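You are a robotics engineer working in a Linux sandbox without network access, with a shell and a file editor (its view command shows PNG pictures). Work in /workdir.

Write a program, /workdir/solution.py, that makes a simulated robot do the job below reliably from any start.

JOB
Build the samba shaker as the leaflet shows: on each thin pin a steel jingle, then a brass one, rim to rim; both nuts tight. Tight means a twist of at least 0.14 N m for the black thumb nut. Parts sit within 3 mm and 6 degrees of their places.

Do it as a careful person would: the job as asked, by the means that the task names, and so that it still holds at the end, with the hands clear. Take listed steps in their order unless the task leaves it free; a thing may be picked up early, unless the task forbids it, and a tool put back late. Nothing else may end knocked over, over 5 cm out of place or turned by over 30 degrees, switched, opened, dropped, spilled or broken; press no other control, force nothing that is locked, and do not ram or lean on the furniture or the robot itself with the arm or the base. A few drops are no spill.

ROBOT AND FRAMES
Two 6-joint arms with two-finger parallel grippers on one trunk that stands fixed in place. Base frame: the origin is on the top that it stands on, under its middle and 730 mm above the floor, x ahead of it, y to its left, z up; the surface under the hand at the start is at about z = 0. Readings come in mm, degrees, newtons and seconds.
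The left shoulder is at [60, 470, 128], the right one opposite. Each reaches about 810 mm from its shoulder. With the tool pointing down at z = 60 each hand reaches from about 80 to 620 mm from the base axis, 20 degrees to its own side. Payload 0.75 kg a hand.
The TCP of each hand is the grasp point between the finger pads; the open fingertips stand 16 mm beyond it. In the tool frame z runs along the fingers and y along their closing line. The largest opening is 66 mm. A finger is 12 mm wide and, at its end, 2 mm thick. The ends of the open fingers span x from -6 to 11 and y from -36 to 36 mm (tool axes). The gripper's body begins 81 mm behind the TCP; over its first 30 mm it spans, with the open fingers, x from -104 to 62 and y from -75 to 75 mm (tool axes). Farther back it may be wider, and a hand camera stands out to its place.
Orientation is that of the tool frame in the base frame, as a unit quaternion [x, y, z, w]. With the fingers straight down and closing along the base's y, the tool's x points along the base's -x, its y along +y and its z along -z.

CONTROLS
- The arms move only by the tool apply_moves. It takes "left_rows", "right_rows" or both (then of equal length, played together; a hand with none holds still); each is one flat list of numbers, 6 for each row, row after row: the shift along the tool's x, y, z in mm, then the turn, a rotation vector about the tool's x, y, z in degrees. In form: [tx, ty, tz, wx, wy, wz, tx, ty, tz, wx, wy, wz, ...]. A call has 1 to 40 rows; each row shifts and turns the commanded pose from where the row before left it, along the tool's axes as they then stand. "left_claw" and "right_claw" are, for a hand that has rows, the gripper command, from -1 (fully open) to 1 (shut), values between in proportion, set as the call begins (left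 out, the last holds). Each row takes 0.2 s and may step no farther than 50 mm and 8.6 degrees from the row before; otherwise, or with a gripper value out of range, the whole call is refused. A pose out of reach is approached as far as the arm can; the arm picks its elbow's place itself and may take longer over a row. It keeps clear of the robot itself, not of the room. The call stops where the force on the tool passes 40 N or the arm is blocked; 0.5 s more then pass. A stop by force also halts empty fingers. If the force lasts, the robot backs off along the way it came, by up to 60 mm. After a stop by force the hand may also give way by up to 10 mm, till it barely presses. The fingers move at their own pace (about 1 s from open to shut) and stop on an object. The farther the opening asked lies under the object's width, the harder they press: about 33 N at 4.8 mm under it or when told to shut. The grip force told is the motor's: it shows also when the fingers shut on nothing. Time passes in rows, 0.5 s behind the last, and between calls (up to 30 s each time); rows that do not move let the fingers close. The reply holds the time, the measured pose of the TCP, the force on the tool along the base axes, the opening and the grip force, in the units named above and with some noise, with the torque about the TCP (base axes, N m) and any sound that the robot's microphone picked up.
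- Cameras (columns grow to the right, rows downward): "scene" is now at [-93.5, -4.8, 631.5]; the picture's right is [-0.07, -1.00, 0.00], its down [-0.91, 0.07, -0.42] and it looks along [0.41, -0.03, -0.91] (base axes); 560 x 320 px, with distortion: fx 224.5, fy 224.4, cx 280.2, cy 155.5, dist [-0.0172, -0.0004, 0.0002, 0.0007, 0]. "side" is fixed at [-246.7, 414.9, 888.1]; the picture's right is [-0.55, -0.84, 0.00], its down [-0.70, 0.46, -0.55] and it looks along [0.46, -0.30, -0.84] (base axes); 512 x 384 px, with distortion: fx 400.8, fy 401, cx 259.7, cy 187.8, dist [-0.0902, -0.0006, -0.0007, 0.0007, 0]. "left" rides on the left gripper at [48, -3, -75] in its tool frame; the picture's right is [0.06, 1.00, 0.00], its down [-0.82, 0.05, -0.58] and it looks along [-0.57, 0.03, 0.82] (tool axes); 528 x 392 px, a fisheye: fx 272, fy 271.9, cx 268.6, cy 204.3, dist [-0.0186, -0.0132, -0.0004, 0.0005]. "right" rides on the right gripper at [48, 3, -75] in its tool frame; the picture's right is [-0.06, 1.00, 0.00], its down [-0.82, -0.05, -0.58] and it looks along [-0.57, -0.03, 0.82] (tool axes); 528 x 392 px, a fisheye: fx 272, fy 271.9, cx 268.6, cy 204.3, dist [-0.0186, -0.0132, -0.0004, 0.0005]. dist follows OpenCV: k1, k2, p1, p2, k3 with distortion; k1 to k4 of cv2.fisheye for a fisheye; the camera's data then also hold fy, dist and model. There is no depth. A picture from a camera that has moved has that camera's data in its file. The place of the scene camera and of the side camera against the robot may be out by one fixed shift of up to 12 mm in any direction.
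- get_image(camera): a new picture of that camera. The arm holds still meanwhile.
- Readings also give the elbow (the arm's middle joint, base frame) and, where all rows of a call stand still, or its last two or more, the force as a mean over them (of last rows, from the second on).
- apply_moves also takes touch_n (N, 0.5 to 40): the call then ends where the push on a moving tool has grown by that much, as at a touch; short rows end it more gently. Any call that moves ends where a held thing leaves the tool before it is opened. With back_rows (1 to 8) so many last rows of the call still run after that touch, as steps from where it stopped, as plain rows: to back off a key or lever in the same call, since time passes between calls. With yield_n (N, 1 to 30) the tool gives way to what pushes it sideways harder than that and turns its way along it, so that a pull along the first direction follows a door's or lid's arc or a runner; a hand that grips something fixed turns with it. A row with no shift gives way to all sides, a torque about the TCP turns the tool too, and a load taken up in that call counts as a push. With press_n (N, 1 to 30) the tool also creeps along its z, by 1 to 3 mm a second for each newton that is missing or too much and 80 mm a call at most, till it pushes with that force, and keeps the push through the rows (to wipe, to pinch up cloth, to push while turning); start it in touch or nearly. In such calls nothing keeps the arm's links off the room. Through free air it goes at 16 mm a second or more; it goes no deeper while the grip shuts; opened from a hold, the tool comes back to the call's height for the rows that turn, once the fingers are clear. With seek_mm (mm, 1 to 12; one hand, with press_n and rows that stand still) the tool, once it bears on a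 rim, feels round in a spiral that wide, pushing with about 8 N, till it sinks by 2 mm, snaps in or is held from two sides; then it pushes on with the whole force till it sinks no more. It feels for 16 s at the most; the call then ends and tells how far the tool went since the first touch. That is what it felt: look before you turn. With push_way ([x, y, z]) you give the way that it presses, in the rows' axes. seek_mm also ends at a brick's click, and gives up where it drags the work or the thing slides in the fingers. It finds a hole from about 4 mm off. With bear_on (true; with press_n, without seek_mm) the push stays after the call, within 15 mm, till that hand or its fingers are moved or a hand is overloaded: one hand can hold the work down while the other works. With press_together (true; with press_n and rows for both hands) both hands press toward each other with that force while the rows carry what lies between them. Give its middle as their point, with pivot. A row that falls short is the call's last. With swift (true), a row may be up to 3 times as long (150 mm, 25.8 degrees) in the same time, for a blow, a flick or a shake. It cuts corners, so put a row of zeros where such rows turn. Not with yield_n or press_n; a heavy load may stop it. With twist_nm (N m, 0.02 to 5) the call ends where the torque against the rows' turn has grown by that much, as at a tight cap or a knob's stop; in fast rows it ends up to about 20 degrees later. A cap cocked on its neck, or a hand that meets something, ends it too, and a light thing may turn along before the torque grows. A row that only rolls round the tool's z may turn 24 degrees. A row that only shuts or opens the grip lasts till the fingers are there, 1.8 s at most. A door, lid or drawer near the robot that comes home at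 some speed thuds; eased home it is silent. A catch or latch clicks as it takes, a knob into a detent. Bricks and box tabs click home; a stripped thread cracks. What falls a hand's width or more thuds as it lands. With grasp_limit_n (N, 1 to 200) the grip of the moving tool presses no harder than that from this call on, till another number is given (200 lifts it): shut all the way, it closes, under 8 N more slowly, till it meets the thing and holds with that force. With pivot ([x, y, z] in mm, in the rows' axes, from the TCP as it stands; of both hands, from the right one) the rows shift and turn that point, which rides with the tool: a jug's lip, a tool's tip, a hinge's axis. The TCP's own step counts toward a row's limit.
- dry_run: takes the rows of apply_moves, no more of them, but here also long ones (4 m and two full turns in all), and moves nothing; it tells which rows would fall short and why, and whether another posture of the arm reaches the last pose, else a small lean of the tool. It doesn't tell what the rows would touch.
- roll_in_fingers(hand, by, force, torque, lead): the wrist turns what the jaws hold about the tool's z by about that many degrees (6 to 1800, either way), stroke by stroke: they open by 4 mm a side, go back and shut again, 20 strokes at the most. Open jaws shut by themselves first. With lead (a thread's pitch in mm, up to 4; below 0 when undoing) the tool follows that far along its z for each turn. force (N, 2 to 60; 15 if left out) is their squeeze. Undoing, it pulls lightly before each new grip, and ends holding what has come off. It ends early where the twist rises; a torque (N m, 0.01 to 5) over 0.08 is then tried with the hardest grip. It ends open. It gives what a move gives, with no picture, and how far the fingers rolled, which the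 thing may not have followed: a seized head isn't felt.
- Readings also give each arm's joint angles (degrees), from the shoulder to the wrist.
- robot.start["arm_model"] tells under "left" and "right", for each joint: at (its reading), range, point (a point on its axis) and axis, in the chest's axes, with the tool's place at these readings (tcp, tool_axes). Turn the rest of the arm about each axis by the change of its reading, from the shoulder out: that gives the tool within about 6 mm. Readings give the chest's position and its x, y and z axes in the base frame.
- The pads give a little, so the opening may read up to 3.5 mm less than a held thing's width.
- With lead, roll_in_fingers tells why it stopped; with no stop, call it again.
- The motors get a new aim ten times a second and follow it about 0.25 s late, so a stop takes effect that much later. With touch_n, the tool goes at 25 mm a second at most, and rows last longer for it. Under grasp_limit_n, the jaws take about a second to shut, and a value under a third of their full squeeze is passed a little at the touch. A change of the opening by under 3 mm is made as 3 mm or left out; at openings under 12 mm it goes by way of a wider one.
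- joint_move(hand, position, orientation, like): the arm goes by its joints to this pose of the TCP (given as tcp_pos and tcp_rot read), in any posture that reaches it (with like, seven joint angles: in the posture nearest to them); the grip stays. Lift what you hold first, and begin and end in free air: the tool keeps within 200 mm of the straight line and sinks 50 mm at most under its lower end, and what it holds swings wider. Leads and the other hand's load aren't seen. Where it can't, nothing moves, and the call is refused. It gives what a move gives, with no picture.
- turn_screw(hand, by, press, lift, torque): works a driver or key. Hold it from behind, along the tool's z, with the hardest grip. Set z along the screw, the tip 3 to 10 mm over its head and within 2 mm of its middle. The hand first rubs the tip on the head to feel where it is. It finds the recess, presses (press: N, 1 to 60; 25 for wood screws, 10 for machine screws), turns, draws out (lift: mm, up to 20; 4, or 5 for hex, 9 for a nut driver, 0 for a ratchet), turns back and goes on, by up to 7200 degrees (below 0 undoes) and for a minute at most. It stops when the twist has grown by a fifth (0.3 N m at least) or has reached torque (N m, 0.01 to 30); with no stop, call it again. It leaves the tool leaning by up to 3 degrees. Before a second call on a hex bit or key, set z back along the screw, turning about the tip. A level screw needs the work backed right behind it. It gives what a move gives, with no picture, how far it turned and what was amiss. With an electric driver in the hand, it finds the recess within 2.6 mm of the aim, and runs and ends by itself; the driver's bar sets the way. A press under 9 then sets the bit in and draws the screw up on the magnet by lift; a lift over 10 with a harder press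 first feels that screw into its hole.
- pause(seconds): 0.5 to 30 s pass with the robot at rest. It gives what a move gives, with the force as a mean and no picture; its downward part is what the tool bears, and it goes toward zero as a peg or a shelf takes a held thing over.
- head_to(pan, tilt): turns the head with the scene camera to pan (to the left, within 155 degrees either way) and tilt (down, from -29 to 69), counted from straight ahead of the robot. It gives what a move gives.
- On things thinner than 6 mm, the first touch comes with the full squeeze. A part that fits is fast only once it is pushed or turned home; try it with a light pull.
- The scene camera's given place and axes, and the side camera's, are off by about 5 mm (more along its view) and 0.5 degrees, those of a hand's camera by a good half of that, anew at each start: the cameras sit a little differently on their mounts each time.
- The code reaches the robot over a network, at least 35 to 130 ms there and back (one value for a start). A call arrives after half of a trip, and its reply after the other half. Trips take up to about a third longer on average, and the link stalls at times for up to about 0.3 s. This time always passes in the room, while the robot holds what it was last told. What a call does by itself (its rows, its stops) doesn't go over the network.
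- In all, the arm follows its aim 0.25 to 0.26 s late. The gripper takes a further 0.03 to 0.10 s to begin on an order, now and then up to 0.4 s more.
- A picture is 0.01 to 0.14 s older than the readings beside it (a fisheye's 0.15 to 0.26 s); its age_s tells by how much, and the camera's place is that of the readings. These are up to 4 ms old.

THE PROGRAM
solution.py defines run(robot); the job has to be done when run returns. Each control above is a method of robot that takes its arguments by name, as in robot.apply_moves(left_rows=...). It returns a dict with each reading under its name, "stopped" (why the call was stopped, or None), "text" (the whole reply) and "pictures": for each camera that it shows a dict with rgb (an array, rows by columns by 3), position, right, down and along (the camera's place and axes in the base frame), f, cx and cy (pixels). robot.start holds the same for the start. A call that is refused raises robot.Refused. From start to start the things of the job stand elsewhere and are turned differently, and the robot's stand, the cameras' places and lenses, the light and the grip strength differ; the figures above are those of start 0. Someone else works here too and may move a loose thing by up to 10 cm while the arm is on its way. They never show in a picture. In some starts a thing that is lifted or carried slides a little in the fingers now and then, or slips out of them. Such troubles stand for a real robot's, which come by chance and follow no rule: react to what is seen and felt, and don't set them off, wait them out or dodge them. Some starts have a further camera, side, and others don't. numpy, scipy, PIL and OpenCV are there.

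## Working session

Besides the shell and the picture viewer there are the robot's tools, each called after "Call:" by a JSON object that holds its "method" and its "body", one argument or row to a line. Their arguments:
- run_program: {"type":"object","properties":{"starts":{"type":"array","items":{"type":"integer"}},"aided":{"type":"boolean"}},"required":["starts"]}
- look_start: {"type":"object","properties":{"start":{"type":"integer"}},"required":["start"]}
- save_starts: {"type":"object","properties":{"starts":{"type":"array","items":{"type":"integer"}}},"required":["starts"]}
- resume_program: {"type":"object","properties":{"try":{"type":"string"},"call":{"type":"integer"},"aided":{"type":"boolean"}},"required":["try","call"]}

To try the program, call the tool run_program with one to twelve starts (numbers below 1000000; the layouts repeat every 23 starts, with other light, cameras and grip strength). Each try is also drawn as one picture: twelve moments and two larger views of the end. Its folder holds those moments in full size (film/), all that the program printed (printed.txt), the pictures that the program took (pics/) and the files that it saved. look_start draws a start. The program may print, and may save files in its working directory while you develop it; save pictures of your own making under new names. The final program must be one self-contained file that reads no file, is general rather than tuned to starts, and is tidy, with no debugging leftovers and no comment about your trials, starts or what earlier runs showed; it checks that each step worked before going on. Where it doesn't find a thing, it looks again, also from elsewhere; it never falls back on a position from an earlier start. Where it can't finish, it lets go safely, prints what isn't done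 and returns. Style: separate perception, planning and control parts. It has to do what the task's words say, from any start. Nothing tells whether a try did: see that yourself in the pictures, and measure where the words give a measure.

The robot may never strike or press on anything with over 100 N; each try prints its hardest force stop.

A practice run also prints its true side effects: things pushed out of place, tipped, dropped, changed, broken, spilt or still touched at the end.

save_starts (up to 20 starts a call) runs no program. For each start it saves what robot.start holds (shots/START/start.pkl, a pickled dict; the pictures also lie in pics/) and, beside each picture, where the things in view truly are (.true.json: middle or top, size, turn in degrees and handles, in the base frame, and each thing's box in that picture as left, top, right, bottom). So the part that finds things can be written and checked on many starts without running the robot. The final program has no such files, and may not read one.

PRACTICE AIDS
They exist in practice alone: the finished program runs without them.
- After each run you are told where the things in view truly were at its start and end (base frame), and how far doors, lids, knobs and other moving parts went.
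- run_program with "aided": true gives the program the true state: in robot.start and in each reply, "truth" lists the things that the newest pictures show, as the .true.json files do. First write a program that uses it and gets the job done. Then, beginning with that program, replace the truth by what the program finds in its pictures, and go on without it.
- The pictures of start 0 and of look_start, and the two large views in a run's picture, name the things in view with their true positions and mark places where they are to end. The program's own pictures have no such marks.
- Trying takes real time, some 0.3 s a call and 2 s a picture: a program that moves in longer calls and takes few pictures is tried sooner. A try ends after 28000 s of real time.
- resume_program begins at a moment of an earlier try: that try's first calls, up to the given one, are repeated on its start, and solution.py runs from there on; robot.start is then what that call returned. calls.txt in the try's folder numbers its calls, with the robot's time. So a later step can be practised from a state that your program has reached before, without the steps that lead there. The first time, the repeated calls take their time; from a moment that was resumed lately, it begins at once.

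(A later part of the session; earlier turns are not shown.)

```bash
cd /workdir && sed -n 750,1045p solution.py
```

```text
        counts = {STEEL: 4, BRASS: 4, SPACER: 3, NUT: 2}
        self.parts = [self.rail] + [Thing(self.estimate, k) for k, n in counts.items() for _ in range(n)]
        self.everything = [self.leaflet, self.frame] + self.boards + self.parts

    @property
    def things(self):
        return [t for t in self.everything if t.known and (t.parent is None or t.parent.known)]

    def fixed_view(self, name, data):
        picture = Picture(data)
        if name not in self.estimate.slots:
            self.estimate.reset(name, 0, self.FIXED_CAMERA)
        return View(picture, lambda: stepped(picture.told, self.estimate[name]), [name])

    def _covers(self, thing):
        others = [t for t in self.things if t is not thing and t is not self.leaflet]
        top = thing.top if thing.known else thing.kind.height
        covers = [(t, [t.kind.shape]) for t in others if t.top > top + 1 and t.pose[2, 3] < top + 60]
        if self.frame.known and thing.parent is not self.frame:
            covers.append((self.frame, FRAME.extras))
        return covers

    def measure(self, view, thing):
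        """Fits a thing where it is expected: True if it is there, False if not, None if unseen."""
        def predict():
            return inverse(view.camera()) @ thing.pose

        keys, picture = view.keys + thing.keys, view.aim()
        outlines = [shape.silhouette(thing.pose, picture.camera, 0.05)[0] for shape in thing.kind.shapes]
        if not picture.shows(picture.pixels(np.vstack(outlines))).any():
            return None
        picture = view.aim(self._covers(thing))
        distance = np.linalg.norm(predict()[:3, 3])
        scale = picture.focal[0] / distance
        floor = np.diag(np.r_[[0.12 + distance / 1200] * 3, [0.002 if thing.kind.period else 0.05] * 3] ** 2)
        spread = self.estimate.spread(predict, keys) + floor
        for slack in (0, 8) if thing.kind.period else (0,):
            wider = spread + np.diag(np.square((slack, slack, 0, 0, 0, slack / 300)))
            doubt = np.sqrt(np.trace(wider[:3, :3]) + wider[5, 5] * (thing.kind.length / 2) ** 2)
            reach = np.clip(2.5 * doubt * scale + 3, 5, max(scale * max(thing.kind.width, 30), 5))
            fit = Fit([picture], thing.kind.shapes, thing.pose, 4 * wider, reach)
            if fit.shown < (24 if thing.kind.period else 12):
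                return False if slack else None
            if fit.convinces(0.75 if slack else 0.5) and picture.coverage(thing.kind.shapes, fit.pose) > 0.33:
                break
        else:
            return False
        seen = inverse(picture.camera) @ fit.pose
        surprise = step_between(predict(), seen)
        if surprise @ np.linalg.solve(spread, surprise) > 20:
            if thing.kind.period and (fit.shown < 70 or fit.support < 0.75):
                return None
            self.estimate.loosen(thing, abs(surprise[[0, 1, 5]]) + np.hypot(*surprise[:2]) * np.array([1, 1, 0]))
        self.estimate.fuse(predict, keys, seen, fit.information, fit.gradient, floor)
        return True

    def refresh(self, view):
        """Measures the large things that a view shows, which also corrects the camera's pose."""
        marks = [t for t in self.boards + [self.rail, self.frame] if t.known and t.parent is None and not t.astray]
        marks += [t for t in self.things if t.parent is self.frame and t.kind in (SPACER, RAIL)]
        return {thing: self.measure(view, thing) for thing in marks}

    def shows_frame(self, view):
        """Whether a refreshed view has borne out the frame's place."""
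        return any(found and self.frame in (thing, thing.parent) for thing, found in view.found.items())

    def sits_well(self, view, part):
        shift = self.inspect(view, part)
        return shift is not None and np.hypot(*shift[:2]) < 3 and -3 < shift[2] < 2

    def inspect(self, view, part):
        """How far a part's middle is seen to be off its place; None if the part isn't near there."""
        picture, middle = view.aim(self._covers(part)), part.kind.shape.vertices.mean(0)
        spread = np.diag(np.r_[2.5, 2.5, 2, 0.08, 0.08, 0.02] ** 2)
        fit = Fit([picture], [part.kind.shape], part.pose, spread, 12)
        if fit.shown >= 12 and fit.support > 0.5 and picture.coverage(part.kind.shapes, fit.pose) > 0.33:
            return place(fit.pose, middle) - place(part.pose, middle)
        return None

    def search(self, view, thing):
        """Looks all over a picture for a thing that stands on the table."""
        before = thing.pose if thing in self.estimate.slots else None
        thing.known = False
        kind, level = (RAIL, self.rail.level) if thing is self.rail.parent else (thing.kind, 0.0)
        spots = [spot for ratio, length, spot in self._patches(view, kind, level)
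                 if 0.4 < ratio < 1.8 and (0.7 < length / kind.length < 1.3 or not kind.period)]
        if not kind.period:
            backdrops = [view.picture.backdrop(kind.shape, spot) for spot in spots]
            spots = [spot for low, high in ((0.8, 1), (0.4, 0.8)) for spot, b in zip(spots, backdrops) if low < b <= high]
        for spot in spots:
            yaw = yaw_of(spot)
            if before is not None and kind.period:
                yaw = yaw_of(before) + wrapped(yaw - yaw_of(before), thing.kind.period)
            thing.put(*spot[:2, 3], yaw)
            if self.measure(view, thing):
                return True
            thing.known = False
        return False

    def _unexplained(self, view, kind):
        """How much each pixel has a kind's colour and belongs to no known thing."""
        material = kind.shape.material
        alike = GREYS if material in GREYS else (material,)
        picture = view.aim([(t, [s for s in t.kind.shapes + t.kind.extras if s.material in alike or t is self.leaflet])
                            for t in self.things])
        for foot in ROBOT_FEET:
            picture.hide(foot, np.eye(4), 0)
        return picture.materials[material] * picture.free

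    def _patches(self, view, kind, level=0.0):
        """Unexplained patches of a kind's colour, the best in size first: area against the kind's, length, place."""
        mask, picture, middle = self._unexplained(view, kind) > 0.5, view.picture, level + kind.height / 2
        outlines = [c[:, 0] for c in cv2.findContours(mask.astype(np.uint8), cv2.RETR_EXTERNAL, cv2.CHAIN_APPROX_NONE)[0]]
        outlines = [c for c in outlines
                    if len(c) > 7 and picture.shows(c).all() and on_table(picture.on_level(c, middle)).all()]
        if kind is FRAME and outlines:
            outlines.append(np.vstack(outlines))
        found = []
        for outline in outlines:
            (x, y), (length, width), angle = cv2.minAreaRect(picture.on_level(outline, middle)[:, :2].astype(np.float32))
            spot = flat_pose(x, y, np.radians(angle + 90 * (width > length)) * bool(kind.period), level)
            area = cv2.contourArea(cv2.convexHull(outline)) + len(outline) / 2
            found.append((area / max(picture.region(kind.shape, spot).sum(), 1), max(length, width), spot))
        return sorted(found, key=lambda patch: abs(np.log(patch[0])))

    def likely_spots(self, view, part):
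        """Where a picture suggests that a stray part lies, the likeliest first."""
        found = [(abs(np.log(ratio)) + np.linalg.norm((spot - part.pose)[:2, 3]) / 150, spot)
                 for ratio, _, spot in self._patches(view, part.kind) if 0.15 < ratio < 2.5]
        return [spot for _, spot in sorted(found + [(1.5, part.pose)], key=lambda entry: entry[0])[:4]]

    def _middle(self, views, kind, spot):
        """The point near a spot at which several views agree on a patch of a kind's colour."""
        places = np.mgrid[-45:46:3, -45:46:3, 3:70:3].reshape(3, -1).T + spot[:3, 3] * (1, 1, 0)
        cloud = 0.6 * (kind.shape.vertices - kind.shape.vertices.mean(0))
        cloud = place(flat_pose(0, 0, yaw_of(spot)), cloud[::max(1, len(cloud) // 12)])
        scores = np.mean([sample(self._unexplained(view, kind), view.picture.pixels(places[:, None] + cloud)).mean(1)
                          for view in views], 0)
        return places[scores > 0.92 * scores.max()].mean(0) if scores.max() > 0.2 else None

    @staticmethod
    def _best_fit(pictures, kind, room, middle, yaw):
        """The pose near a middle that best explains the pictures, with its merit.

        A pose is marked down as far as it floats or cuts into something. Leans of rest are preferred,
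        and any other lean needs something besides the table to prop it."""
        options = []
        for leans, freedom, bonus in (((0, 40, 90, 140, 180), 0.3, 0), (kind.rests, 0.001, 0.08)):
            for attitude, along in itertools.product(kind.attitudes(leans, yaw), range(-45, 46, 15) if kind.period else [0]):
                guess = pose(middle + attitude @ (along, 0, -kind.height / 2), attitude)
                fit = Fit(pictures, kind.shapes, guess, leeway(attitude, 8, 8, freedom, 0.3), 19, 12 if kind.period else 36)
                body = place(fit.pose, kind.body)
                beside = room.clearance(body)
                gap = min(beside, body[:, 2].min())
                floating = min(gap if bonus else beside, 7.5)
                options.append((fit.pose, fit.support + bonus - 0.025 * max(0, floating - 1.5, -gap - 1.5)))
        return max(options, key=lambda option: option[1])

    def identify(self, views, part, spot, room, least_merit):
        """Finds from several close views how a stray part lies near a spot; tells whether it is there."""
        kind, lost_at = part.kind, part.pose
        middle = self._middle(views, kind, spot)
        if middle is None:
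            return False
        part.lay(pose(middle - UP * kind.height / 2))
        pictures = [view.aim(self._covers(part)) for view in views]
        where, merit = self._best_fit(pictures, kind, room, middle, yaw_of(spot))
        if merit < least_merit or np.mean([p.coverage(kind.shapes, where) for p in pictures]) < 0.33:
            part.lose(lost_at)
            return False
        if kind is SPACER and where[2, 2] < -0.1:
            where = where @ pose(UP * kind.height, turn((0, np.pi, 0)))
        lean, height = angle_between(where[:3, 2], UP), place(where, kind.body)[:, 2].min()
        if not kind.period:
            where = pose(where[:3, 3], leaning(np.arctan2(where[1, 2], where[0, 2]), np.radians(lean)))
        on_table = height < 5 and min(abs(lean - rest) for rest in kind.rests) < 2
        part.lay(shifted(where, -UP * height * on_table), on_table)
        for board, peg, place_on_peg in self._pegs(kind):
            if lean < 5 and np.linalg.norm((where - place_on_peg)[:3, 3]) < 4:
                part.put(*peg, level=PEG_LEVELS[kind], parent=board, sigma=0.7)
        return True

    def find_leaflet(self, view):
        picture = view.aim()
        across = np.linspace(-200, 200, 15)
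        inside = [(x, 6, 12) for x in across] + [(x, z / 2, z) for x in (-198, 198) for z in (25, 50, 75)]
        outside = [(x, -12, 0) for x in across] + [(x, z / 2, z) for x in (-222, 222) for z in (0, 10, 20)]
        places = np.mgrid[300:800:8, -330:330:10, 0:1].reshape(3, -1).T
        best = (0.5,)
        for yaw in np.radians(np.arange(-110, -69, 4)):
            points = place(flat_pose(0, 0, yaw), inside + outside) + places[:, None]
            grey = sample(picture.materials["grey"], picture.pixels(points))
            scores = grey[:, :len(inside)].mean(1) - grey[:, len(inside):].mean(1)
            best = max(best, (scores.max(), *places[scores > scores.max() - 0.02].mean(0)[:2], yaw))
        if len(best) > 1:
            self.leaflet.put(*best[1:])

    def _pegs(self, kind):
        """Each board and peg, with the pose that a jingle has on it."""
        boards = [board for board in self.boards if board.known and kind in PEG_LEVELS]
        return [(board, peg, board.pose @ flat_pose(*peg, z=PEG_LEVELS[kind])) for board in boards for peg in PEGS]

    def find_jingles(self, view):
        """Notes the jingles that lie on the boards' pegs."""
        picture = view.aim()
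        for kind in PEG_LEVELS:
            for board, peg, where in self._pegs(kind):
                spare = [t for t in self.parts if t.kind is kind and not (t.known or t.held or t.astray)]
                taken = any(np.linalg.norm(t.pose[:2, 3] - where[:2, 3]) < 20 for t in self.things)
                if spare and not taken and picture.coverage(kind.shapes, where) > 0.5:
                    spare[0].put(*peg, level=PEG_LEVELS[kind], parent=board, sigma=0.7)

    def survey(self, view):
        """Checks the loose things against an overview and looks for those that are missing."""
        if not self.leaflet.known:
            self.find_leaflet(view)
        self.find_missing(view, check=True)

    def find_missing(self, view, check=False):
        loose = [t for t in self.everything[1:] if t.parent is not self.frame and not t.held and not t.astray]
        for thing in (t for t in loose if t.kind.period and (check or not t.known)):
            seen = thing.known and self.measure(view, thing)
            before = thing.pose if thing.known and (seen is None or self.rail.astray) else None
            if not seen and not self.search(view, thing) and before is not None:
                thing.put(*before[:2, 3], yaw_of(before), sigma=5)
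        small = [t for t in loose if not t.kind.period]
        gone = [(t, t.pose) for t in small if check and t in self.things and self.measure(view, t) is False]
        for thing, _ in gone:
            thing.known = False
        self.find_jingles(view)
        for thing in (t for t in small if not t.known and t.kind not in PEG_LEVELS):
            self.search(view, thing)
        for thing, where in gone:
            if not thing.known:
                thing.lose(where)


def on_table(spots):
    """Which spots lie on the part of the table where things may be."""
    x, y = spots[..., 0], spots[..., 1]
    return (x > -180) & (x < 760) & (abs(y) < 720)


class HandEye:
    """The camera on one hand: its views of the table, of the fingers and of what they hold."""

    MOUNT = np.r_[2.5, 2.5, 2.5, np.radians([0.35, 0.35, 0.35])]

    def __init__(self, estimate, chain, side, reading, data):
        self.estimate, self.chain, self.key = estimate, chain, (side, "mount")
        first = Picture(data)
        self.told_mount, self.table = inverse(reading) @ first.told, first.table
        estimate.reset(self.key, 0, self.MOUNT)

    def mount(self):
        return stepped(self.told_mount, self.estimate[self.key])

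    def view(self, data, joints, opening):
        self.chain.arrive(joints)
        fingers = [(shape, lambda: self.chain.true_tool(joints)) for shape in finger_shapes(opening, True)]
        return View(Picture(data, self.table), lambda: self.chain.true_tool(joints) @ self.mount(),
                    self.chain.keys + [self.key], fingers, joints)

    def measure_fingers(self, view, opening):
        """Learns from the fingertips' outlines where the camera sits on the hand."""
        def predict():
            return inverse(self.mount())

        picture = view.picture
        picture.camera, picture.free = self.mount(), picture.lit.copy()
        floor = np.diag(np.r_[0.25, 0.25, 0.35, [0.004] * 3] ** 2)
        spread = self.estimate.spread(predict, [self.key]) + floor
        fit = Fit([picture], finger_shapes(opening, False), np.eye(4), spread, 20)
        if fit.support > 0.5:
            self.estimate.fuse(predict, [self.key], predict() @ fit.pose, fit.information, fit.gradient, floor)
        return fit.support > 0.5

    def measure_load(self, view, shape, hold, opening):
        """The fit of a held part in the tool frame, whether it has slid from a hold, and whether it is far askew.

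        Against a background of its own colour nothing can be told."""
        picture = view.picture
        picture.camera, picture.free = self.mount(), picture.lit.copy()
        for finger in finger_shapes(opening, True):
            picture.hide(finger, np.eye(4), 2)
        near, far = (Fit([picture], [shape], hold, np.diag(np.square(sigmas)), 18)
                     for sigmas in ((1, 0.5, 0.5, 0.01, 0.015, 0.01), (4, 1, 4, 0.04, 0.15, 0.04)))
        before, after = (picture.pixels(place(where, shape.vertices)) for where in (hold, far.pose))
        slid = far.support > max(0.6, near.support + 0.2) and np.linalg.norm(after - before, axis=1).mean() > 4
        plain = view.camera()[2, 2] < -0.3 and picture.backdrop(shape, hold, shape.material) < 0.6
        return far if slid else near, slid, plain and not slid and near.support < 0.25


# ======================================================================================
# PLANNING: grasps, clearances and routes
# ======================================================================================
```

```bash
cd /workdir && sed -n 1045,1400p solution.py
```

```text
# ======================================================================================

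TOOL_DOWN = np.diag([-1.0, 1.0, -1.0])
REACH = 586.0
MAST = np.array([-55.0, 0.0])
CLEAR_HEIGHT = 84.0
TILTS = np.radians([0, 7, 13, 19, 25])
ALL_TILTS = np.radians(np.arange(-180, 180, 5))


class Grip:
    """Where a kind of part is gripped: at which height, by which point of the tool, and how wide."""

    def __init__(self, height, tool_point, width, opening):
        self.height, self.tool_point = height, np.array(tool_point, float)
        self.width, self.opening = width, opening


GRIPS = {STEEL: Grip(4.5, (3.5, 0, 10.5), 46, 60), BRASS: Grip(2.5, (3.5, 0, 10.7), 46, 60),
         SPACER: Grip(21, (3.5, 0, 9), 16, 34), RAIL: Grip(5, (4, 0, 12.5), 36, 54),
         NUT: Grip(14.5, (0, 0, 10), 22, 40), FRAME: Grip(10, (4, 0, 10), 28, 48)}


def tool_pose(point, heading, tilt=0.0, tool_point=(0, 0, 0)):
    """The tool over a point, its camera looking along heading and its fingers leaning that way."""
    rotation = turn(UP * heading) @ turn((0, -tilt, 0)) @ TOOL_DOWN
    return pose(point - rotation @ tool_point, rotation)


def heading_of(tool):
    return float(np.arctan2(tool[1, 1], tool[0, 1]) - np.pi / 2)


def grasp_pose(kind, where, heading, tilt, floor=0.0):
    """The tool's pose for gripping a part, with the fingertips just off a floor at the lowest.

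    Heading and tilt count in the part's own frame."""
    grip = GRIPS[kind]
    tool = where @ tool_pose(UP * grip.height, heading, tilt, grip.tool_point)
    lowest = place(tool, [(x, y * grip.opening, FINGERTIP) for x in (-1, 9) for y in (-0.5, 0.5)])[:, 2].min()
    return shifted(tool, UP * max(0, floor + 1.2 - lowest))


def backed_off(tool, distance):
    """The tool drawn up from a grasp as steeply as it can be without moving along its closing line."""
    return shifted(tool, unit(UP - tool[2, 1] * tool[:3, 1]) * distance)


HAND_CORNERS = np.array([(x, y, -81) for x in (-45, 45) for y in (-75, 75)] + [(-104, y, -81) for y in (-30, 30)]
                        + [(68, y, -68) for y in (-22, 22)] + [(x, 0, -150) for x in (-104, 68)])


def hand_points(opening):
    """Points on the surface of the fingers, the gripper's body and the wrist, in the tool frame."""
    points = []
    for back in (0, 4, 9, 15, 22, 30, 38, 47, 57, 68, 80):
        for x in np.linspace(-1 - 0.35 * back, 9 + 0.19 * back, 3 + back // 20):
            for y in opening / 2 + np.linspace(0, 2 + 0.45 * back, 2 + back // 20):
                points += [(x, y, FINGERTIP - back), (x, -y, FINGERTIP - back)]
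    for z in (-81, -111):
        points += [(x, y, z) for x in np.linspace(-45, 45, 4) for y in np.linspace(-75, 75, 7)]
        points += [(x, y, z) for x in (-104, -75, 64) for y in (-30, 0, 30)]
    points += [(68, y, -68) for y in (-22, 0, 22)]
    return np.vstack([points, lathe((50, -150), (45, -210))[::6]])


class Room:
    """What stands in the hands' way, as convex bodies that reach down to the table."""

    NORMALS = unit(np.vstack([lathe((1, 0))[::3], lathe((1, 0.51), (1, -0.3))[::6], [UP]]))
    ROBOT = ([foot.vertices for foot in ROBOT_FEET] + [np.vstack([lathe((28, 0)), lathe((28, 560)) - (170, 0, 0)])]
             + [lathe((62, 0), (62, 150)) + (60, y, 0) for y in (-470, 470)])

    def __init__(self, things):
        bodies = [(np.eye(4), vertices) for vertices in self.ROBOT]
        for thing in things:
            kind, where = thing.kind, thing.pose
            if kind.period:
                bodies += [(where, shape.vertices) for shape in kind.shapes + kind.extras]
            else:
                bodies.append((np.eye(4), place(where, kind.body)))
        self.bodies = [(inverse(where), (vertices @ self.NORMALS.T).max(0)) for where, vertices in bodies]

    def clearance(self, points):
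        """The least distance of each set of points (the last but one axis) from everything."""
        least = np.full(points.shape[:-2], 99.0)
        flat = points.reshape(-1, 3)
        middle = flat.mean(0)
        radius = np.linalg.norm(flat - middle, axis=1).max()
        for local, extents in self.bodies:
            if (place(local, middle) @ self.NORMALS.T - extents).max() < radius + 30:
                least = np.minimum(least, (place(local, points) @ self.NORMALS.T - extents).max(-1).min(-1))
        return least


def within_reach(chain, tool):
    """Whether the wrist is neither too far nor too near, and the forearm keeps off the mast."""
    span = place(tool, (0, 0, -chain.WRIST)) - chain.shoulder
    to_mast = MAST - chain.shoulder[:2]
    passing = span[:2] * np.clip(to_mast @ span[:2] / (span[:2] @ span[:2]), 0, 1)
    return np.linalg.norm(span) < REACH and np.hypot(*span[:2]) > 105 and np.linalg.norm(to_mast - passing) > 92


GUARDED_POINTS = np.array([(x, side * y, z) for side in (-1, 1) for x, y, z in (
    (7, 33, 11), (-14, 53, -47), (20, 50, -63), (49, 0, -95), (7, 66, -96), (-109, 16, -124))])
GUARDED_DRUMS = np.array([(0, 0, 62, 78)] + [(60, y, *size) for y in (-470, 470) for size in ((121, 108), (58, 149))])


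def strain(chain, tool):
    """What it costs an arm to take a pose: the robot itself keeps the hand out of drums round its feet."""
    joints = chain.posture(tool)
    points = np.vstack([place(p, GUARDED_POINTS) for p in (tool, chain.forward(joints))])[:, None]
    spans = np.linalg.norm(points[..., :2] - GUARDED_DRUMS[:, :2], axis=-1)
    gap = np.maximum(spans - GUARDED_DRUMS[:, 2], points[..., 2] - GUARDED_DRUMS[:, 3]).min()
    return 0.15 * max(0, 9 - gap) ** 2 if gap > -6 and chain.attains(joints, tool, 0.1) else np.inf


def reined_in(chain, tool, reach=REACH + 10):
    """The tool drawn toward the shoulder as far as the arm's length asks for."""
    span = place(tool, (0, 0, -chain.WRIST)) - chain.shoulder
    longest = np.sqrt(max(reach ** 2 - span[2] ** 2, 200 ** 2))
    return shifted(tool, span * (1, 1, 0) * min(0, longest / np.hypot(*span[:2]) - 1))


def drawn_clear(chain, room, tool):
    """The nearest pose toward the shoulder at which an open hand is in reach and clear of everything."""
    inward = (chain.shoulder - tool[:3, 3]) * (1, 1, 0)
    options = [shifted(tool, unit(inward) * pull) for pull in np.arange(0, max(np.linalg.norm(inward) - 170, 1), 15)]
    return next((option for option in options if within_reach(chain, option)
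                 and room.clearance(place(option, hand_points(66))) > 10), options[-1])


def outward(chain, point):
    """The heading from an arm's shoulder to a point."""
    return float(np.arctan2(*(point - chain.shoulder)[1::-1]))


def carry_pose(tool, kind=None, hold=None):
    """The pose straight over a tool pose at which the hand and its load clear everything."""
    lowest = place(tool, np.vstack([HAND_CORNERS, (4, 0, FINGERTIP + 3)]))[:, 2].min()
    if kind is not None:
        lowest = min(lowest, place(tool @ hold, kind.body)[:, 2].min())
    return shifted(tool, UP * max(0, CLEAR_HEIGHT - lowest))


def best_grasp(chain, room, kind, where, tilt, opening, floor=0.0, overlap=3.0, failed=()):
    """The cost and heading of the best way to hold a part at a place; the cost may be infinite.

    The fingers may have to edge other things aside by `overlap` at the most. Poses like `failed` ones cost more."""
    natural, options, best = outward(chain, where[:3, 3]), [], (np.inf, 0.0)
    for heading in np.radians(np.arange(0, 360, 180 if kind.period else 15)):
        tool = grasp_pose(kind, where, heading, tilt, floor)
        roll = abs(wrapped(heading_of(tool) - natural))
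        if roll < 2.6 and abs(tool[2, 1]) < 0.55 and place(tool, HAND_CORNERS)[:, 2].min() > 7:
            if within_reach(chain, carry_pose(tool, kind, inverse(tool) @ where)):
                likeness = sum(max(0.3, 1 - np.linalg.norm(step_between(tool, other)[3:])) for other in failed)
                slant = (angle_between(tool[:3, 2], -UP) / 18) ** 2 + 25 * tool[2, 1] ** 2
                options.append((roll + slant + 6 * likeness ** 2, heading, tool))
    if options:
        points = hand_points(opening)
        gaps = room.clearance(np.array([place(tool, points) for _, _, tool in options]))
        costs = np.array([option[0] for option in options]) + 0.15 * np.maximum(0, 9 - gaps) ** 2
        for index in np.argsort(costs):
            _, heading, tool = options[index]
            if gaps[index] > -overlap and costs[index] < best[0]:
                best = min(best, (costs[index] + max(strain(chain, tool), strain(chain, carry_pose(tool))), heading))
    return best


def plan_lookout(chain, room, tool, frame):
    """The tool rolled about its axis so that the frame's bar runs across the camera's picture."""
    def cost(option):
        heading = heading_of(option)
        roll = abs(wrapped(heading - outward(chain, tool[:3, 3])))
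        gap = room.clearance(place(option, hand_points(46)))
        return (3 * abs(np.cos(heading - yaw_of(frame))) + 0.5 * np.linalg.norm(step_between(tool, option))
                + 0.15 * max(0, 12 - gap) ** 2 + 10 * (roll > 2.6))

    return min((tool @ flat_pose(0, 0, angle) for angle in np.radians(np.arange(-120, 121, 10))), key=cost)


def plan_sweep(chain, room, where):
    """The headings between which the hand can roll round a nut, clockwise from the first."""
    headings = outward(chain, where[:3, 3]) + np.radians(np.arange(150, -151, -10))
    where = pose(where[:3, 3])
    gaps = room.clearance(np.array([place(grasp_pose(NUT, where, h, 0), hand_points(36)) for h in headings]))
    runs = [list(run) for free, run in itertools.groupby(range(len(gaps)), lambda i: gaps[i] > min(4, gaps.max() - 1))
            if free]
    widest = max(runs, key=len)
    return headings[widest[0]], headings[widest[-1]]


def plan_roles(arms, room, nut, handle):
    """Which arm turns a nut and which holds the frame by a handle, with that grasp's tilt; None if they can't."""
    options = [(best_grasp(holder.chain, room, FRAME, handle, tilt, GRIPS[FRAME].opening)[0]
                + np.linalg.norm(nut[:3, 3] - driver.chain.shoulder) / 50, driver, holder, tilt)
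               for (driver, holder), tilt in itertools.product(itertools.permutations(arms), TILTS)
               if within_reach(driver.chain, carry_pose(grasp_pose(NUT, nut, 0, 0)))]
    best = min(options, key=lambda option: option[0], default=(np.inf,))
    return best[1:] if best[0] < np.inf else None


def plan_viewpoints(chain, spot):
    """Poses from which a hand's camera sees a spot from three sides and from above."""
    natural = outward(chain, spot[:3, 3])
    span = max(np.linalg.norm((spot[:3, 3] - chain.shoulder)[:2]), 220)
    over = place(flat_pose(*chain.shoulder[:2], natural), (span, 0, CLEAR_HEIGHT + 22))
    return [tool_pose(over, natural + side, tool_point=(-short, 0, 0))
            for side, short in ((-1.3, 60), (-0.3, 60), (0.5, 0), (1.3, 60))]


class Transfer:
    """One arm's way of taking a part from one place to another: its seat, or a spot on the table."""

    def __init__(self, cost=np.inf, arm=None, part=None, tilt=0.0, take=0.0, give=0.0, spot=None, opening=66.0):
        self.cost, self.arm, self.part, self.spot, self.opening = cost, arm, part, spot, opening
        self.tilt, self.take_heading, self.give_heading = tilt, take, give

    @property
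    def grasp(self):
        return grasp_pose(self.part.kind, self.part.pose, self.take_heading, self.tilt, self.part.floor)


def held_pose(transfer, where):
    """The tool's pose that brings the held part to a pose."""
    hold, tool = transfer.arm.hold, tool_pose(np.zeros(3), transfer.give_heading, transfer.tilt)
    rotation = turn_onto((tool @ hold)[:3, 2], UP) @ tool[:3, :3]
    if transfer.arm.load.kind.period:
        rotation = turn(UP * wrapped(-yaw_of(rotation @ hold[:3, :3]), np.pi)) @ rotation
    return where @ pose(-rotation @ hold[:3, 3], rotation)


def free_spots(room, kind, yaw, arms, count):
    """The poses on the table that best leave room round a part and suit the arms, each with its cost."""
    spots = np.mgrid[70:480:25, -425:426:25, 0:1].reshape(3, -1).T.astype(float)
    body = lathe((kind.width / 2, 1), (kind.width / 2, kind.height))[::4]
    body = np.vstack([body + (x, 0, 0) for x in np.linspace(-0.5, 0.5, 7) * (kind.length - kind.width)])
    gaps = room.clearance(spots[:, None] + place(flat_pose(0, 0, yaw), body))
    spans = np.max([np.linalg.norm(spots - arm.chain.shoulder * (1, 1, 0), axis=1) for arm in arms], 0)
    ranks = np.maximum(abs(spans - 380), 60) + 4 * np.maximum(0, 35 - gaps) - 0.7 * gaps
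    return [(flat_pose(*spots[i, :2], yaw), 0.1 * max(0, 30 - gaps[i])) for i in np.argsort(ranks)[:count] if gaps[i] > 10]


class TransferPlanner:
    """The ways of bringing one part nearer to a target."""

    def __init__(self, arms, room, part, target):
        self.arms, self.room, self.part, self.kind, self.target = arms, room, part, part.kind, target
        self.grip = GRIPS[self.kind]

    def taking(self, arm, tilt, start):
        """The cost, heading and opening of the best grasp of the part where it is, or at another start.

        A part that is hemmed in is taken with the fingers barely open, even if they brush its neighbours."""
        part, best = self.part, (np.inf, 0.0, 0.0)
        source, floor = (part.pose, part.floor) if start is None else (start, 0.0)
        failed = [tool for owner, tool in part.failed_grasps if owner is arm and start is None]
        for opening, overlap, risk in ((self.grip.opening, 3, 0), (self.grip.width + 7, 9, 6)):
            if risk < best[0]:
                cost, heading = best_grasp(arm.chain, self.room, self.kind, source, tilt, opening, floor, overlap, failed)
                best = min(best, (cost + risk, heading, opening))
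        return best[0] + np.linalg.norm(source[:3, 3] - arm.chain.shoulder) / 400, *best[1:]

    def cheapest(self, goals, tilts, start=None):
        """The best transfer from the part's place, or another start, to one of some poses with a cost of their own."""
        best = Transfer()
        for arm, tilt in itertools.product(self.arms, tilts):
            taking, take, opening = self.taking(arm, tilt, start)
            for goal, cost in goals:
                cost += taking + np.linalg.norm(goal[:3, 3] - arm.chain.shoulder) / 400
                if cost < best.cost:
                    giving, give = best_grasp(arm.chain, self.room, self.kind, goal, tilt, self.grip.width + 8)
                    if cost + giving < best.cost:
                        best = Transfer(cost + giving, arm, self.part, tilt, take, give, goal, opening)
        return best

    def mounting(self):
        """Takes the part straight to its seat."""
        transfer = self.cheapest([(self.target, 0)], TILTS)
        transfer.spot = None
        return transfer

    def relay(self):
        """Stands the part upright on a spot of the table from which it can be mounted."""
        spots = [entry for users in [self.arms] + [[arm] for arm in self.arms]
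                 for entry in free_spots(self.room, self.kind, yaw_of(self.target), users, 3 * len(users))]
        goals = [(spot, cost + self.cheapest([(self.target, 0)], TILTS, spot).cost) for spot, cost in spots]
        return self.cheapest(goals, TILTS if self.part.pose[2, 2] > 0.99 else ALL_TILTS)

    def tipping(self):
        """Lays a fallen part on its side, with room to right it; a jingle is let go on edge and tips over."""
        if self.part.pose[2, 2] > 0.7:
            return Transfer()
        lean, heights = (np.radians(65), (45, 58)) if self.kind in PEG_LEVELS else (np.pi / 2, (self.kind.width / 2,))
        goals = [(pose(spot[:3, 3] + UP * height, leaning(outward(arm.chain, spot[:3, 3]) + bearing, lean)), cost + height)
                 for arm in self.arms for spot, cost in free_spots(self.room, self.kind, 0, [arm], 3)
                 for bearing, height in itertools.product((-1.3, 1.3), heights)]
        return self.cheapest(goals, ALL_TILTS)


def plan_transfer(planners):
    """The best transfer of any of some parts; roundabout ways count only where more direct ones cost much."""
    best = Transfer()
    for way, much in ((TransferPlanner.mounting, 0), (TransferPlanner.relay, 20), (TransferPlanner.tipping, 100)):
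        if best.cost > much:
            best = min([best] + [way(planner) for planner in planners], key=lambda transfer: transfer.cost)
    return best


def plan_set_down(arm, room):
    """The tool's pose that puts a held part down where it can be gripped anew, upright if that can be done."""
    kind, tilt, options = arm.load.kind, np.arctan2(-arm.hold[0, 2], -arm.hold[2, 2]), [(np.inf, None)]
    for spot, cost in free_spots(room, kind, yaw_of(arm.load_pose), [arm], 20):
        giving, heading = best_grasp(arm.chain, room, kind, spot, tilt, GRIPS[kind].opening)
        options.append((cost + giving + np.linalg.norm((spot - arm.tool)[:2, 3]) / 200,
                        held_pose(Transfer(arm=arm, tilt=tilt, give=heading), spot)))
        plain = tool_pose(spot[:3, 3], outward(arm.chain, spot[:3, 3]))
        if within_reach(arm.chain, carry_pose(plain)) and not kind.period:
            lowest = min(place(plain @ arm.hold, kind.body)[:, 2].min(), -FINGERTIP - 1)
            options.append((cost + 100, shifted(plain, -UP * lowest)))
    return min(options, key=lambda option: option[0])[1]


def plan_route(chain, room, start, goal, points):
    """Postures from start to a goal pose, drawn in and raised as far as the room asks for."""
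    end = chain.posture(goal)
    first = chain.true_tool(start)
    count = int(max(np.linalg.norm(goal[:3, 3] - first[:3, 3]) / 30, abs(end - start).max() / 0.1,
                    abs(end - start)[[0, 5]].sum() / 0.11, abs(end - start)[0] * 550 / 34)) + 1
    shares = np.arange(1, count + 1) / count
    guesses = [start + share * (end - start) for share in shares]
    best = None
    for pull, lift in ((0, 0), (0, 40), (50, 30), (110, 60)):
        tools = []
        for share, joints in zip(shares, guesses):
            tool, bulge = chain.true_tool(joints), min(1, 3 * share, 3 - 3 * share)
            tool[2, 3] = first[2, 3] + share * (goal[2, 3] - first[2, 3]) + lift * bulge
            inward = (chain.shoulder - tool[:3, 3]) * (1, 1, 0)
            tool = shifted(tool, unit(inward) * bulge * np.clip(np.linalg.norm(inward) - 200, 0, pull))
            tools.append(reined_in(chain, tool) if share < 1 else goal)
        gaps = [room.clearance(place(tool, points)) for tool in tools]
        score = min(min(gaps), 12)
        if best is None or score > best[0] + 1:
            best = score, tools
        if score >= min(12, gaps[-1] - 1):
            break
    route = [chain.solve(tool, joints, chain.true_tool) for tool, joints in zip(best[1], guesses)]
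    return [joints if chain.attains(joints, tool) else guess for joints, tool, guess in zip(route, best[1], guesses)]


# ======================================================================================
# CONTROL: one arm, moved in its true pose with the joints' friction made up for
# ======================================================================================


class Mishap(Exception):
```

```bash
cd /workdir && sed -n 1400,1800p solution.py
```

```text
class Mishap(Exception):
    """Something went otherwise than planned; the step can be tried again."""


class FellShort(Mishap):
    """An arm has stopped short of a pose that it can't take."""


class Unfinished(Exception):
    """A step of the job that can't be done."""


class Friction:
    """How far the command has to lead each joint, learnt as the arm moves.

    The lead is a sum of four terms: an offset, the sag under the load, and the play on the side to which
    the joint moves, without and with load. A joint that is to stay is held in the middle of its play."""

    GUESS = np.radians([[0, 0, 0.28, 0], [0.3, -1.5, 0.12, 0.65], [0.1, -0.8, 0.35, 0.35],
                        [0, 0, 0.15, 0], [-0.05, 0, 0.18, 0], [0, 0, 0.3, 0]])
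    SIGMAS = np.radians([[0.15, 0, 0.1, 0], [0.3, 0.3, 0.1, 0.15], [0.3, 0.5, 0.12, 0.15],
                         [0.1, 0, 0.04, 0], [0.1, 0, 0.04, 0], [0.15, 0, 0.1, 0]])
    SCATTER = np.radians([0.08, 0.15, 0.2, 0.12, 0.15, 0.1])

    def __init__(self, chain):
        self.chain, self.values = chain, self.GUESS.copy()
        self.covariance = np.array([np.diag(sigmas ** 2) for sigmas in self.SIGMAS])

    def _terms(self, joints, ways):
        loads = self.chain.load(joints)
        return np.c_[np.ones(6), loads, ways, ways * abs(loads)]

    def lead(self, joints, ways=np.zeros(6)):
        return (self._terms(joints, ways) * self.values).sum(1)

    def learn(self, command, joints, ways, last_step, moved):
        """Takes in where a move in free air has ended; a joint that stuck needs some more lead."""
        terms, miss = self._terms(joints, ways), command - joints - self.lead(joints, ways)
        miss = np.where(abs(moved) < 0.3 * abs(last_step), ways * np.maximum(miss * ways, self.SCATTER), miss)
        self.covariance[:, 0, 0] += (0.4 * self.SCATTER * abs(ways)) ** 2 + (0.004 * np.linalg.norm(moved[:3])) ** 2
        cross = np.einsum("jab,jb->ja", self.covariance, terms)
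        noise = (self.SCATTER + 0.06 * abs(last_step)) ** 2
        gain = cross * (abs(ways) / ((cross * terms).sum(1) + noise))[:, None]
        self.values += gain * np.clip(miss, -0.012, 0.012)[:, None]
        self.covariance -= gain[:, :, None] * cross[:, None]


class Arm:
    SHOULDER = np.eye(6)[1]

    def __init__(self, robot, side, estimate):
        self.robot, self.side, self.estimate = robot, side, estimate
        self.chain = Chain(estimate, robot.start, side)
        self.friction, self.eye = Friction(self.chain), None
        self.load, self.hold, self.first_hold, self.askew = None, None, None, False
        self.note(robot.start)
        self.lose_step()

    def note(self, reply):
        """Takes the readings of a reply."""
        def read(name):
            return reply[f"{self.side}_{name}"]

        self.reading = pose(read("tcp_pos"), Rotation.from_quat(read("tcp_rot")).as_matrix())
        self.joints = self.chain.reconcile(self.reading, np.radians(read("joint angles"))[Chain.JOINTS])
        self.opening, self.force, self.twist = read("grip_width"), np.array(read("contact_force")), read("moment")[2]
        return reply

    @property
    def tool(self):
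        return self.chain.true_tool(self.joints)

    @property
    def load_pose(self):
        return self.tool @ self.hold

    def look(self):
        """A view from the hand's camera, taken once the arm has come to rest."""
        self.note(self.robot.pause(seconds=0.5))
        data = self.robot.get_image(camera=self.side)["pictures"][self.side]
        if self.eye is None:
            self.eye = HandEye(self.estimate, self.chain, self.side, self.reading, data)
        view = self.eye.view(data, self.joints, self.opening)
        if self.load is None and self.opening > 30:
            self.eye.measure_fingers(view, self.opening)
        return view

    def send(self, rows, opening=None, **options):
        options[f"{self.side}_rows"] = [float(v) for row in rows for v in np.r_[row[:3], np.degrees(row[3:])]]
        if opening is not None:
            options[f"{self.side}_claw"] = float(np.clip(1 - opening / 33, -1, 1))
        try:
            reply = self.note(self.robot.apply_moves(**options))
        except self.robot.Refused as refusal:
            self.lose_step()
            raise Mishap(refusal) from None
        if f"{self.side} hand out of reach" in reply["text"]:
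            self.lose_step()
            if np.any(rows):
                raise FellShort(f"the {self.side} arm has fallen short of its aim")
        return reply

    def drive(self, postures, free=True, **options):
        """Moves through postures; `free` tells that nothing is touched on the way."""
        rows, start = [], self.joints
        for last, joints in zip([start] + postures, postures):
            ways = np.sign(joints - last) * (abs(joints - last) > 3e-4)
            command = joints + self.friction.lead(joints, ways)
            step = step_between(self.chain.forward(self.command), self.chain.forward(command))
            count = int(max(np.linalg.norm(step[:3]) / 45, np.linalg.norm(step[3:]) / 0.135)) + 1
            tools = [self.chain.forward(c) for c in np.linspace(self.command, command, count + 1)]
            rows += [step_between(a, b) for a, b in zip(tools, tools[1:])]
            self.command = command
        for first in range(0, len(rows), 40):
            reply = self.send(rows[first:first + 40], **options)
            if reply["stopped"]:
                self.lose_step()
                raise Mishap(reply["stopped"])
        if free and self.in_step:
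            self.friction.learn(self.command, self.joints, ways, joints - last, self.joints - start)
        elif free:
            self.command = self.joints + self.friction.lead(self.joints, ways)

    def lose_step(self):
        """Notes that the robot has changed the commanded pose by itself."""
        self.command, self.in_step = self.joints + self.friction.lead(self.joints), False

    def regain_step(self):
        """Sets the commanded pose anew, in free air."""
        if not self.in_step:
            self.lose_step()
            tool = self.chain.forward(self.command)
            try:
                self.note(self.robot.joint_move(
                    hand=self.side, position=[float(v) for v in tool[:3, 3]],
                    orientation=[float(v) for v in Rotation.from_matrix(tool[:3, :3]).as_quat()]))
                self.in_step = True
            except self.robot.Refused as refusal:
                print(f"The {self.side} arm goes on from where it stands: {refusal}")

    def line(self, goal, pace=25.0, **options):
        """Moves straight to a pose, by about `pace` mm a row."""
        start, joints, postures = self.tool, self.joints, []
        step = step_between(start, goal)
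        count = int(max(np.linalg.norm(step[:3]) / pace, np.linalg.norm(step[3:]) / 0.1)) + 1
        for share in np.arange(1, count + 1) / count:
            joints = self.chain.solve(stepped(start, share * step), joints, self.chain.true_tool)
            postures.append(joints)
        self.follow(postures, goal, **options)

    def follow(self, postures, goal, **options):
        if not self.chain.attains(postures[-1], goal):
            raise FellShort(f"the {self.side} arm doesn't reach that far")
        self.drive(postures, **options)

    def travel(self, room, goal, **options):
        """Rises clear of the things on the table and swings round to a pose."""
        self.rise()
        points = hand_points(self.opening)
        if self.load is not None:
            points = np.vstack([points, place(self.hold, self.load.kind.shape.vertices[::4])])
        self.follow(plan_route(self.chain, room, self.joints, goal, points), goal, **options)

    def rise(self):
        """Lifts the hand and its load clear of everything: straight up, or else by the shoulder alone."""
        above = carry_pose(self.tool, self.load and self.load.kind, self.hold)
        if above[2, 3] > self.tool[2, 3] + 6:
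            try:
                self.line(reined_in(self.chain, above))
            except FellShort:
                self.drive([self.joints - self.SHOULDER * (above[2, 3] - self.tool[2, 3]) / self.span()])
        self.regain_step()

    def span(self):
        return np.linalg.norm((self.tool[:3, 3] - self.chain.shoulder)[:2])

    def poise(self, goal, height):
        """Moves to a place over a goal pose from which the shoulder alone lowers the tool into it."""
        joints = self.chain.solve(goal, self.joints, self.chain.true_tool)
        self.line(self.chain.true_tool(joints - self.SHOULDER * height / self.span()), 12)

    def corrections(self, goal, point, aside, height, yaw):
        """Joint turns that bring a point of the tool to its place in a goal pose close by.

        The sticky elbow is spared, and so is each joint whose share of the miss is within its tolerance."""
        change = self.chain.aim_point(self.joints, point, goal) - self.joints
        span = self.span()
        return change * (abs(change) > (aside / span, height / span, 1, 1, aside / Chain.WRIST, yaw))

    def settle(self, goal, point, aside=0.4, height=np.inf, yaw=0.05, tries=7):
        """Works a point of the tool onto its place in a goal pose or, with no tolerance of height, over it."""
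        for _ in range(tries):
            change = self.corrections(goal, point, aside, height, yaw)
            if not change.any():
                return True
            self.drive([self.joints + change])
        return False

    def dip(self, goal, point, depth, yaw=0.05, patience=1):
        """Lowers a point of the tool through its place in a goal pose and on by `depth`, unless it is held up
        for `patience` steps; each is so short that it presses with a few newtons only. Returns the depth reached."""
        def reached():
            return place(goal, point)[2] - place(self.tool, point)[2]

        stride, stalls = max(3.0, self.span() ** 2 / 41000), 0
        for _ in range(16):
            before = reached()
            if before > depth or stalls == patience:
                break
            change = self.corrections(shifted(goal, -UP * max(0, before)), point, 0.7, np.inf, yaw)
            aim = self.joints + change + self.SHOULDER * (1 + stalls) * stride / self.span()
            self.drive([aim], free=False)
            stalls = stalls + 1 if reached() < before + 0.7 else 0
        return reached()

    def seek(self, width):
        """Feels round for the hole under a held part that bears on a pin, and pushes it home."""
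        self.send([np.zeros(6)] * 2, press_n=4, seek_mm=width, push_way=[float(v) for v in -self.tool[2, :3]])
        self.lose_step()

    def roll(self, angle, pace=0.4, descent=0.0, **options):
        """Rolls the hand about its own axis, by at most `pace` a row; tells whether a twist stopped it."""
        count = int(abs(angle) / pace) + 1
        reply = self.send([np.r_[0, 0, descent, 0, 0, angle] / count] * count, **options)
        lower = self.chain.forward(self.command) @ pose(UP * descent)
        self.command = self.chain.solve(lower, self.command) + angle * self.chain.roll
        if reply["stopped"]:
            self.lose_step()
            if "torque" not in reply["stopped"]:
                raise Mishap(reply["stopped"])
        return bool(reply["stopped"])

    def grips(self, width):
        """Whether the shut fingers stand apart as they do on a thing of that width."""
        return abs(self.opening - width + 1.5) < 3.5

    def set_opening(self, opening, **options):
        self.send([np.zeros(6)], opening, **options)


# ======================================================================================
# CONTROL: the single actions of the two arms at the table
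# ======================================================================================


class Bench:
    """Looking round, and taking things up and putting them down."""

    def __init__(self, robot):
        self.robot, self.world = robot, World()
        self.arms = [Arm(robot, side, self.world.estimate) for side in ("left", "right")]
        self.active = list(self.arms)

    def room(self, without=None):
        return Room([t for t in self.world.things if t is not without])

    def park(self, arm):
        if arm in self.active:
            heading = np.sign(arm.chain.shoulder[1]) * 0.6
            point = place(flat_pose(*arm.chain.shoulder[:2], heading), (225, 0, 260))
            arm.travel(self.room(), tool_pose(point, heading))
            self.active.remove(arm)

    def use(self, arm):
        """Clears the table for one arm."""
        for other in self.arms:
            if other is not arm:
                self.park(other)
        self.active = [arm]

    def fixed_view(self, camera):
        return self.world.fixed_view(camera, self.robot.get_image(camera=camera)["pictures"][camera])

    def overview(self):
        """Parks both arms and checks where everything is."""
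        for arm in self.arms:
            self.park(arm)
        view = self.fixed_view("scene")
        self.world.survey(view)
        return view

    def look_from(self, arm, viewpoint):
        """A hand camera's view from as near a viewpoint as the arm safely gets."""
        self.use(arm)
        with contextlib.suppress(FellShort):
            arm.travel(self.room(), drawn_clear(arm.chain, self.room(), viewpoint))
        return self.look(arm)

    def other_views(self):
        """Views of the table from ever new places."""
        if "side" in self.robot.start["pictures"]:
            yield self.fixed_view("side")
        for arm in self.arms:
            side = np.sign(arm.chain.shoulder[1])
            for bearing, span in ((0.2, 300), (-0.6, 400), (-1.1, 400), (-1.5, 330), (-2.0, 330), (0.9, 280)):
                point = place(flat_pose(*arm.chain.shoulder[:2], side * bearing), (span, 0, 240))
                yield self.look_from(arm, tool_pose(point, side * bearing, 0.15))

    def find(self, found):
        """Looks for missing things, also from elsewhere, until `found` says that it is enough."""
        if not found():
            self.overview()
        if not found():
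            for view in self.other_views():
                self.world.find_missing(view)
                if found():
                    break
        return found()

    def examine(self, part, spot, least_merit=0.47):
        """Looks closely at a spot and tells whether a stray part is there."""
        arm = min(self.arms, key=lambda a: np.linalg.norm(spot[:3, 3] - a.chain.shoulder))
        arm.set_opening(66)
        views = [self.look_from(arm, viewpoint) for viewpoint in plan_viewpoints(arm.chain, spot)]
        return self.world.identify(views, part, spot, self.room(), least_merit)

    def track_down(self, part):
        """Looks for a part that may lie anywhere and anyhow, first where it is likely, then from elsewhere.

        If it shows clearly nowhere, a faint likeness at the place where it was lost has to do."""
        tried = []
        for view in itertools.chain([self.overview()], self.other_views()):
            for spot in self.world.likely_spots(view, part):
                if all(np.linalg.norm((spot - other)[:2, 3]) > 25 for other in tried):
                    tried.append(spot)
                    if self.examine(part, spot):
                        return
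        part.astray = self.examine(part, part.pose, 0.33)

    def calibrate(self):
        """Learns from views of the large things where the hands and the cameras truly are."""
        self.robot.head_to(pan=0, tilt=62)
        for arm in self.arms:
            inward = (arm.chain.shoulder - arm.tool[:3, 3]) * (1, 1, 0) * max(0, 1 - 330 / arm.span())
            arm.line(shifted(arm.tool, inward + UP * max(0, 260 - arm.tool[2, 3])), opening=66)
        scene, views = self.overview(), []
        if not self.find(lambda: self.world.frame.known):
            raise Unfinished("the frame is nowhere to be seen")
        for arm in self.arms:
            near = min((place(self.world.frame.pose, (x, 0, 0)) for x in (-150, 150)),
                       key=lambda p: np.linalg.norm(p - arm.chain.shoulder))
            heading = outward(arm.chain, near)
            span = np.linalg.norm((near - arm.chain.shoulder)[:2])
            for more, height, roll, tilt in ((-20, 200, 0, 0), (20, 150, 1.3, 0), (60, 130, -1.3, 0), (90, 120, 0, 0.2)):
                point = place(flat_pose(*arm.chain.shoulder[:2], heading), (np.clip(span + more, 220, 520), 0, height))
                views.append((arm, self.look_from(arm, tool_pose(point, heading + roll, tilt))))
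        self.world.estimate.doubt_all()
        self.world.refresh(scene)
        for index, (arm, view) in enumerate(views):
            arm.chain.arrive(view.joints)
            if index % 4 == 0:
                arm.eye.measure_fingers(view, arm.opening)
            self.world.refresh(view)

    def look(self, arm):
        """A hand camera's view, with the load and the large things in it measured."""
        view = arm.look()
        if arm.load is not None:
            kind = arm.load.kind
            if not arm.grips(GRIPS[kind].width):
                raise Mishap(f"the {kind.name} has slipped out")
            fit, slid, askew = arm.eye.measure_load(view, kind.shape, arm.first_hold, arm.opening)
            if fit.support > 0.6:
                arm.hold, arm.first_hold = fit.pose, fit.pose if slid else arm.first_hold
            elif askew and not arm.askew:
                arm.askew = True
                raise Mishap(f"the {kind.name} sits askew in the fingers")
            view.riders.append((kind.shape, lambda: arm.chain.true_tool(view.joints) @ arm.hold))
        view.found = self.world.refresh(view)
        return view

    def check_frame(self, arm):
        view = self.look(arm)
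        if not self.world.shows_frame(view):
            raise Mishap("the frame is not where it was")
        return view

    def sight(self, arm, part):
        """Measures a part from where the hand is and tells whether it shows.

        A small part that is far from where it was may have been knocked over, and counts as astray.
        One that has been found anew since a failed grasp is trusted to be there even if it is hard to make out."""
        expected, view = place(part.pose, part.kind.body), self.look(arm)
        before, found = part.pose, self.world.measure(view, part)
        if not found and part.astray and len(part.failed_grasps) > 1:
            return False
        if not found and view.found.get(part.parent) is False:
            raise Mishap(f"the {part.parent.kind.name} is not where it was")
        shift = np.linalg.norm((part.pose - before)[:3, 3])
        if found is False or (shift > (4 if part.parent else 9) and not part.kind.period):
            if part.astray or not part.kind.period:
                part.lose(before)
            raise Mishap(f"the {part.kind.name} is not where it was")
        if np.linalg.norm(place(part.pose, part.kind.body) - expected, axis=1).mean() > 15:
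            raise Mishap(f"the {part.kind.name} has been moved")
        return bool(found)

    def approach(self, transfer):
        """Brings the open fingers round a part, once it has been measured from close above."""
        arm, part = transfer.arm, transfer.part
        self.use(arm)
```

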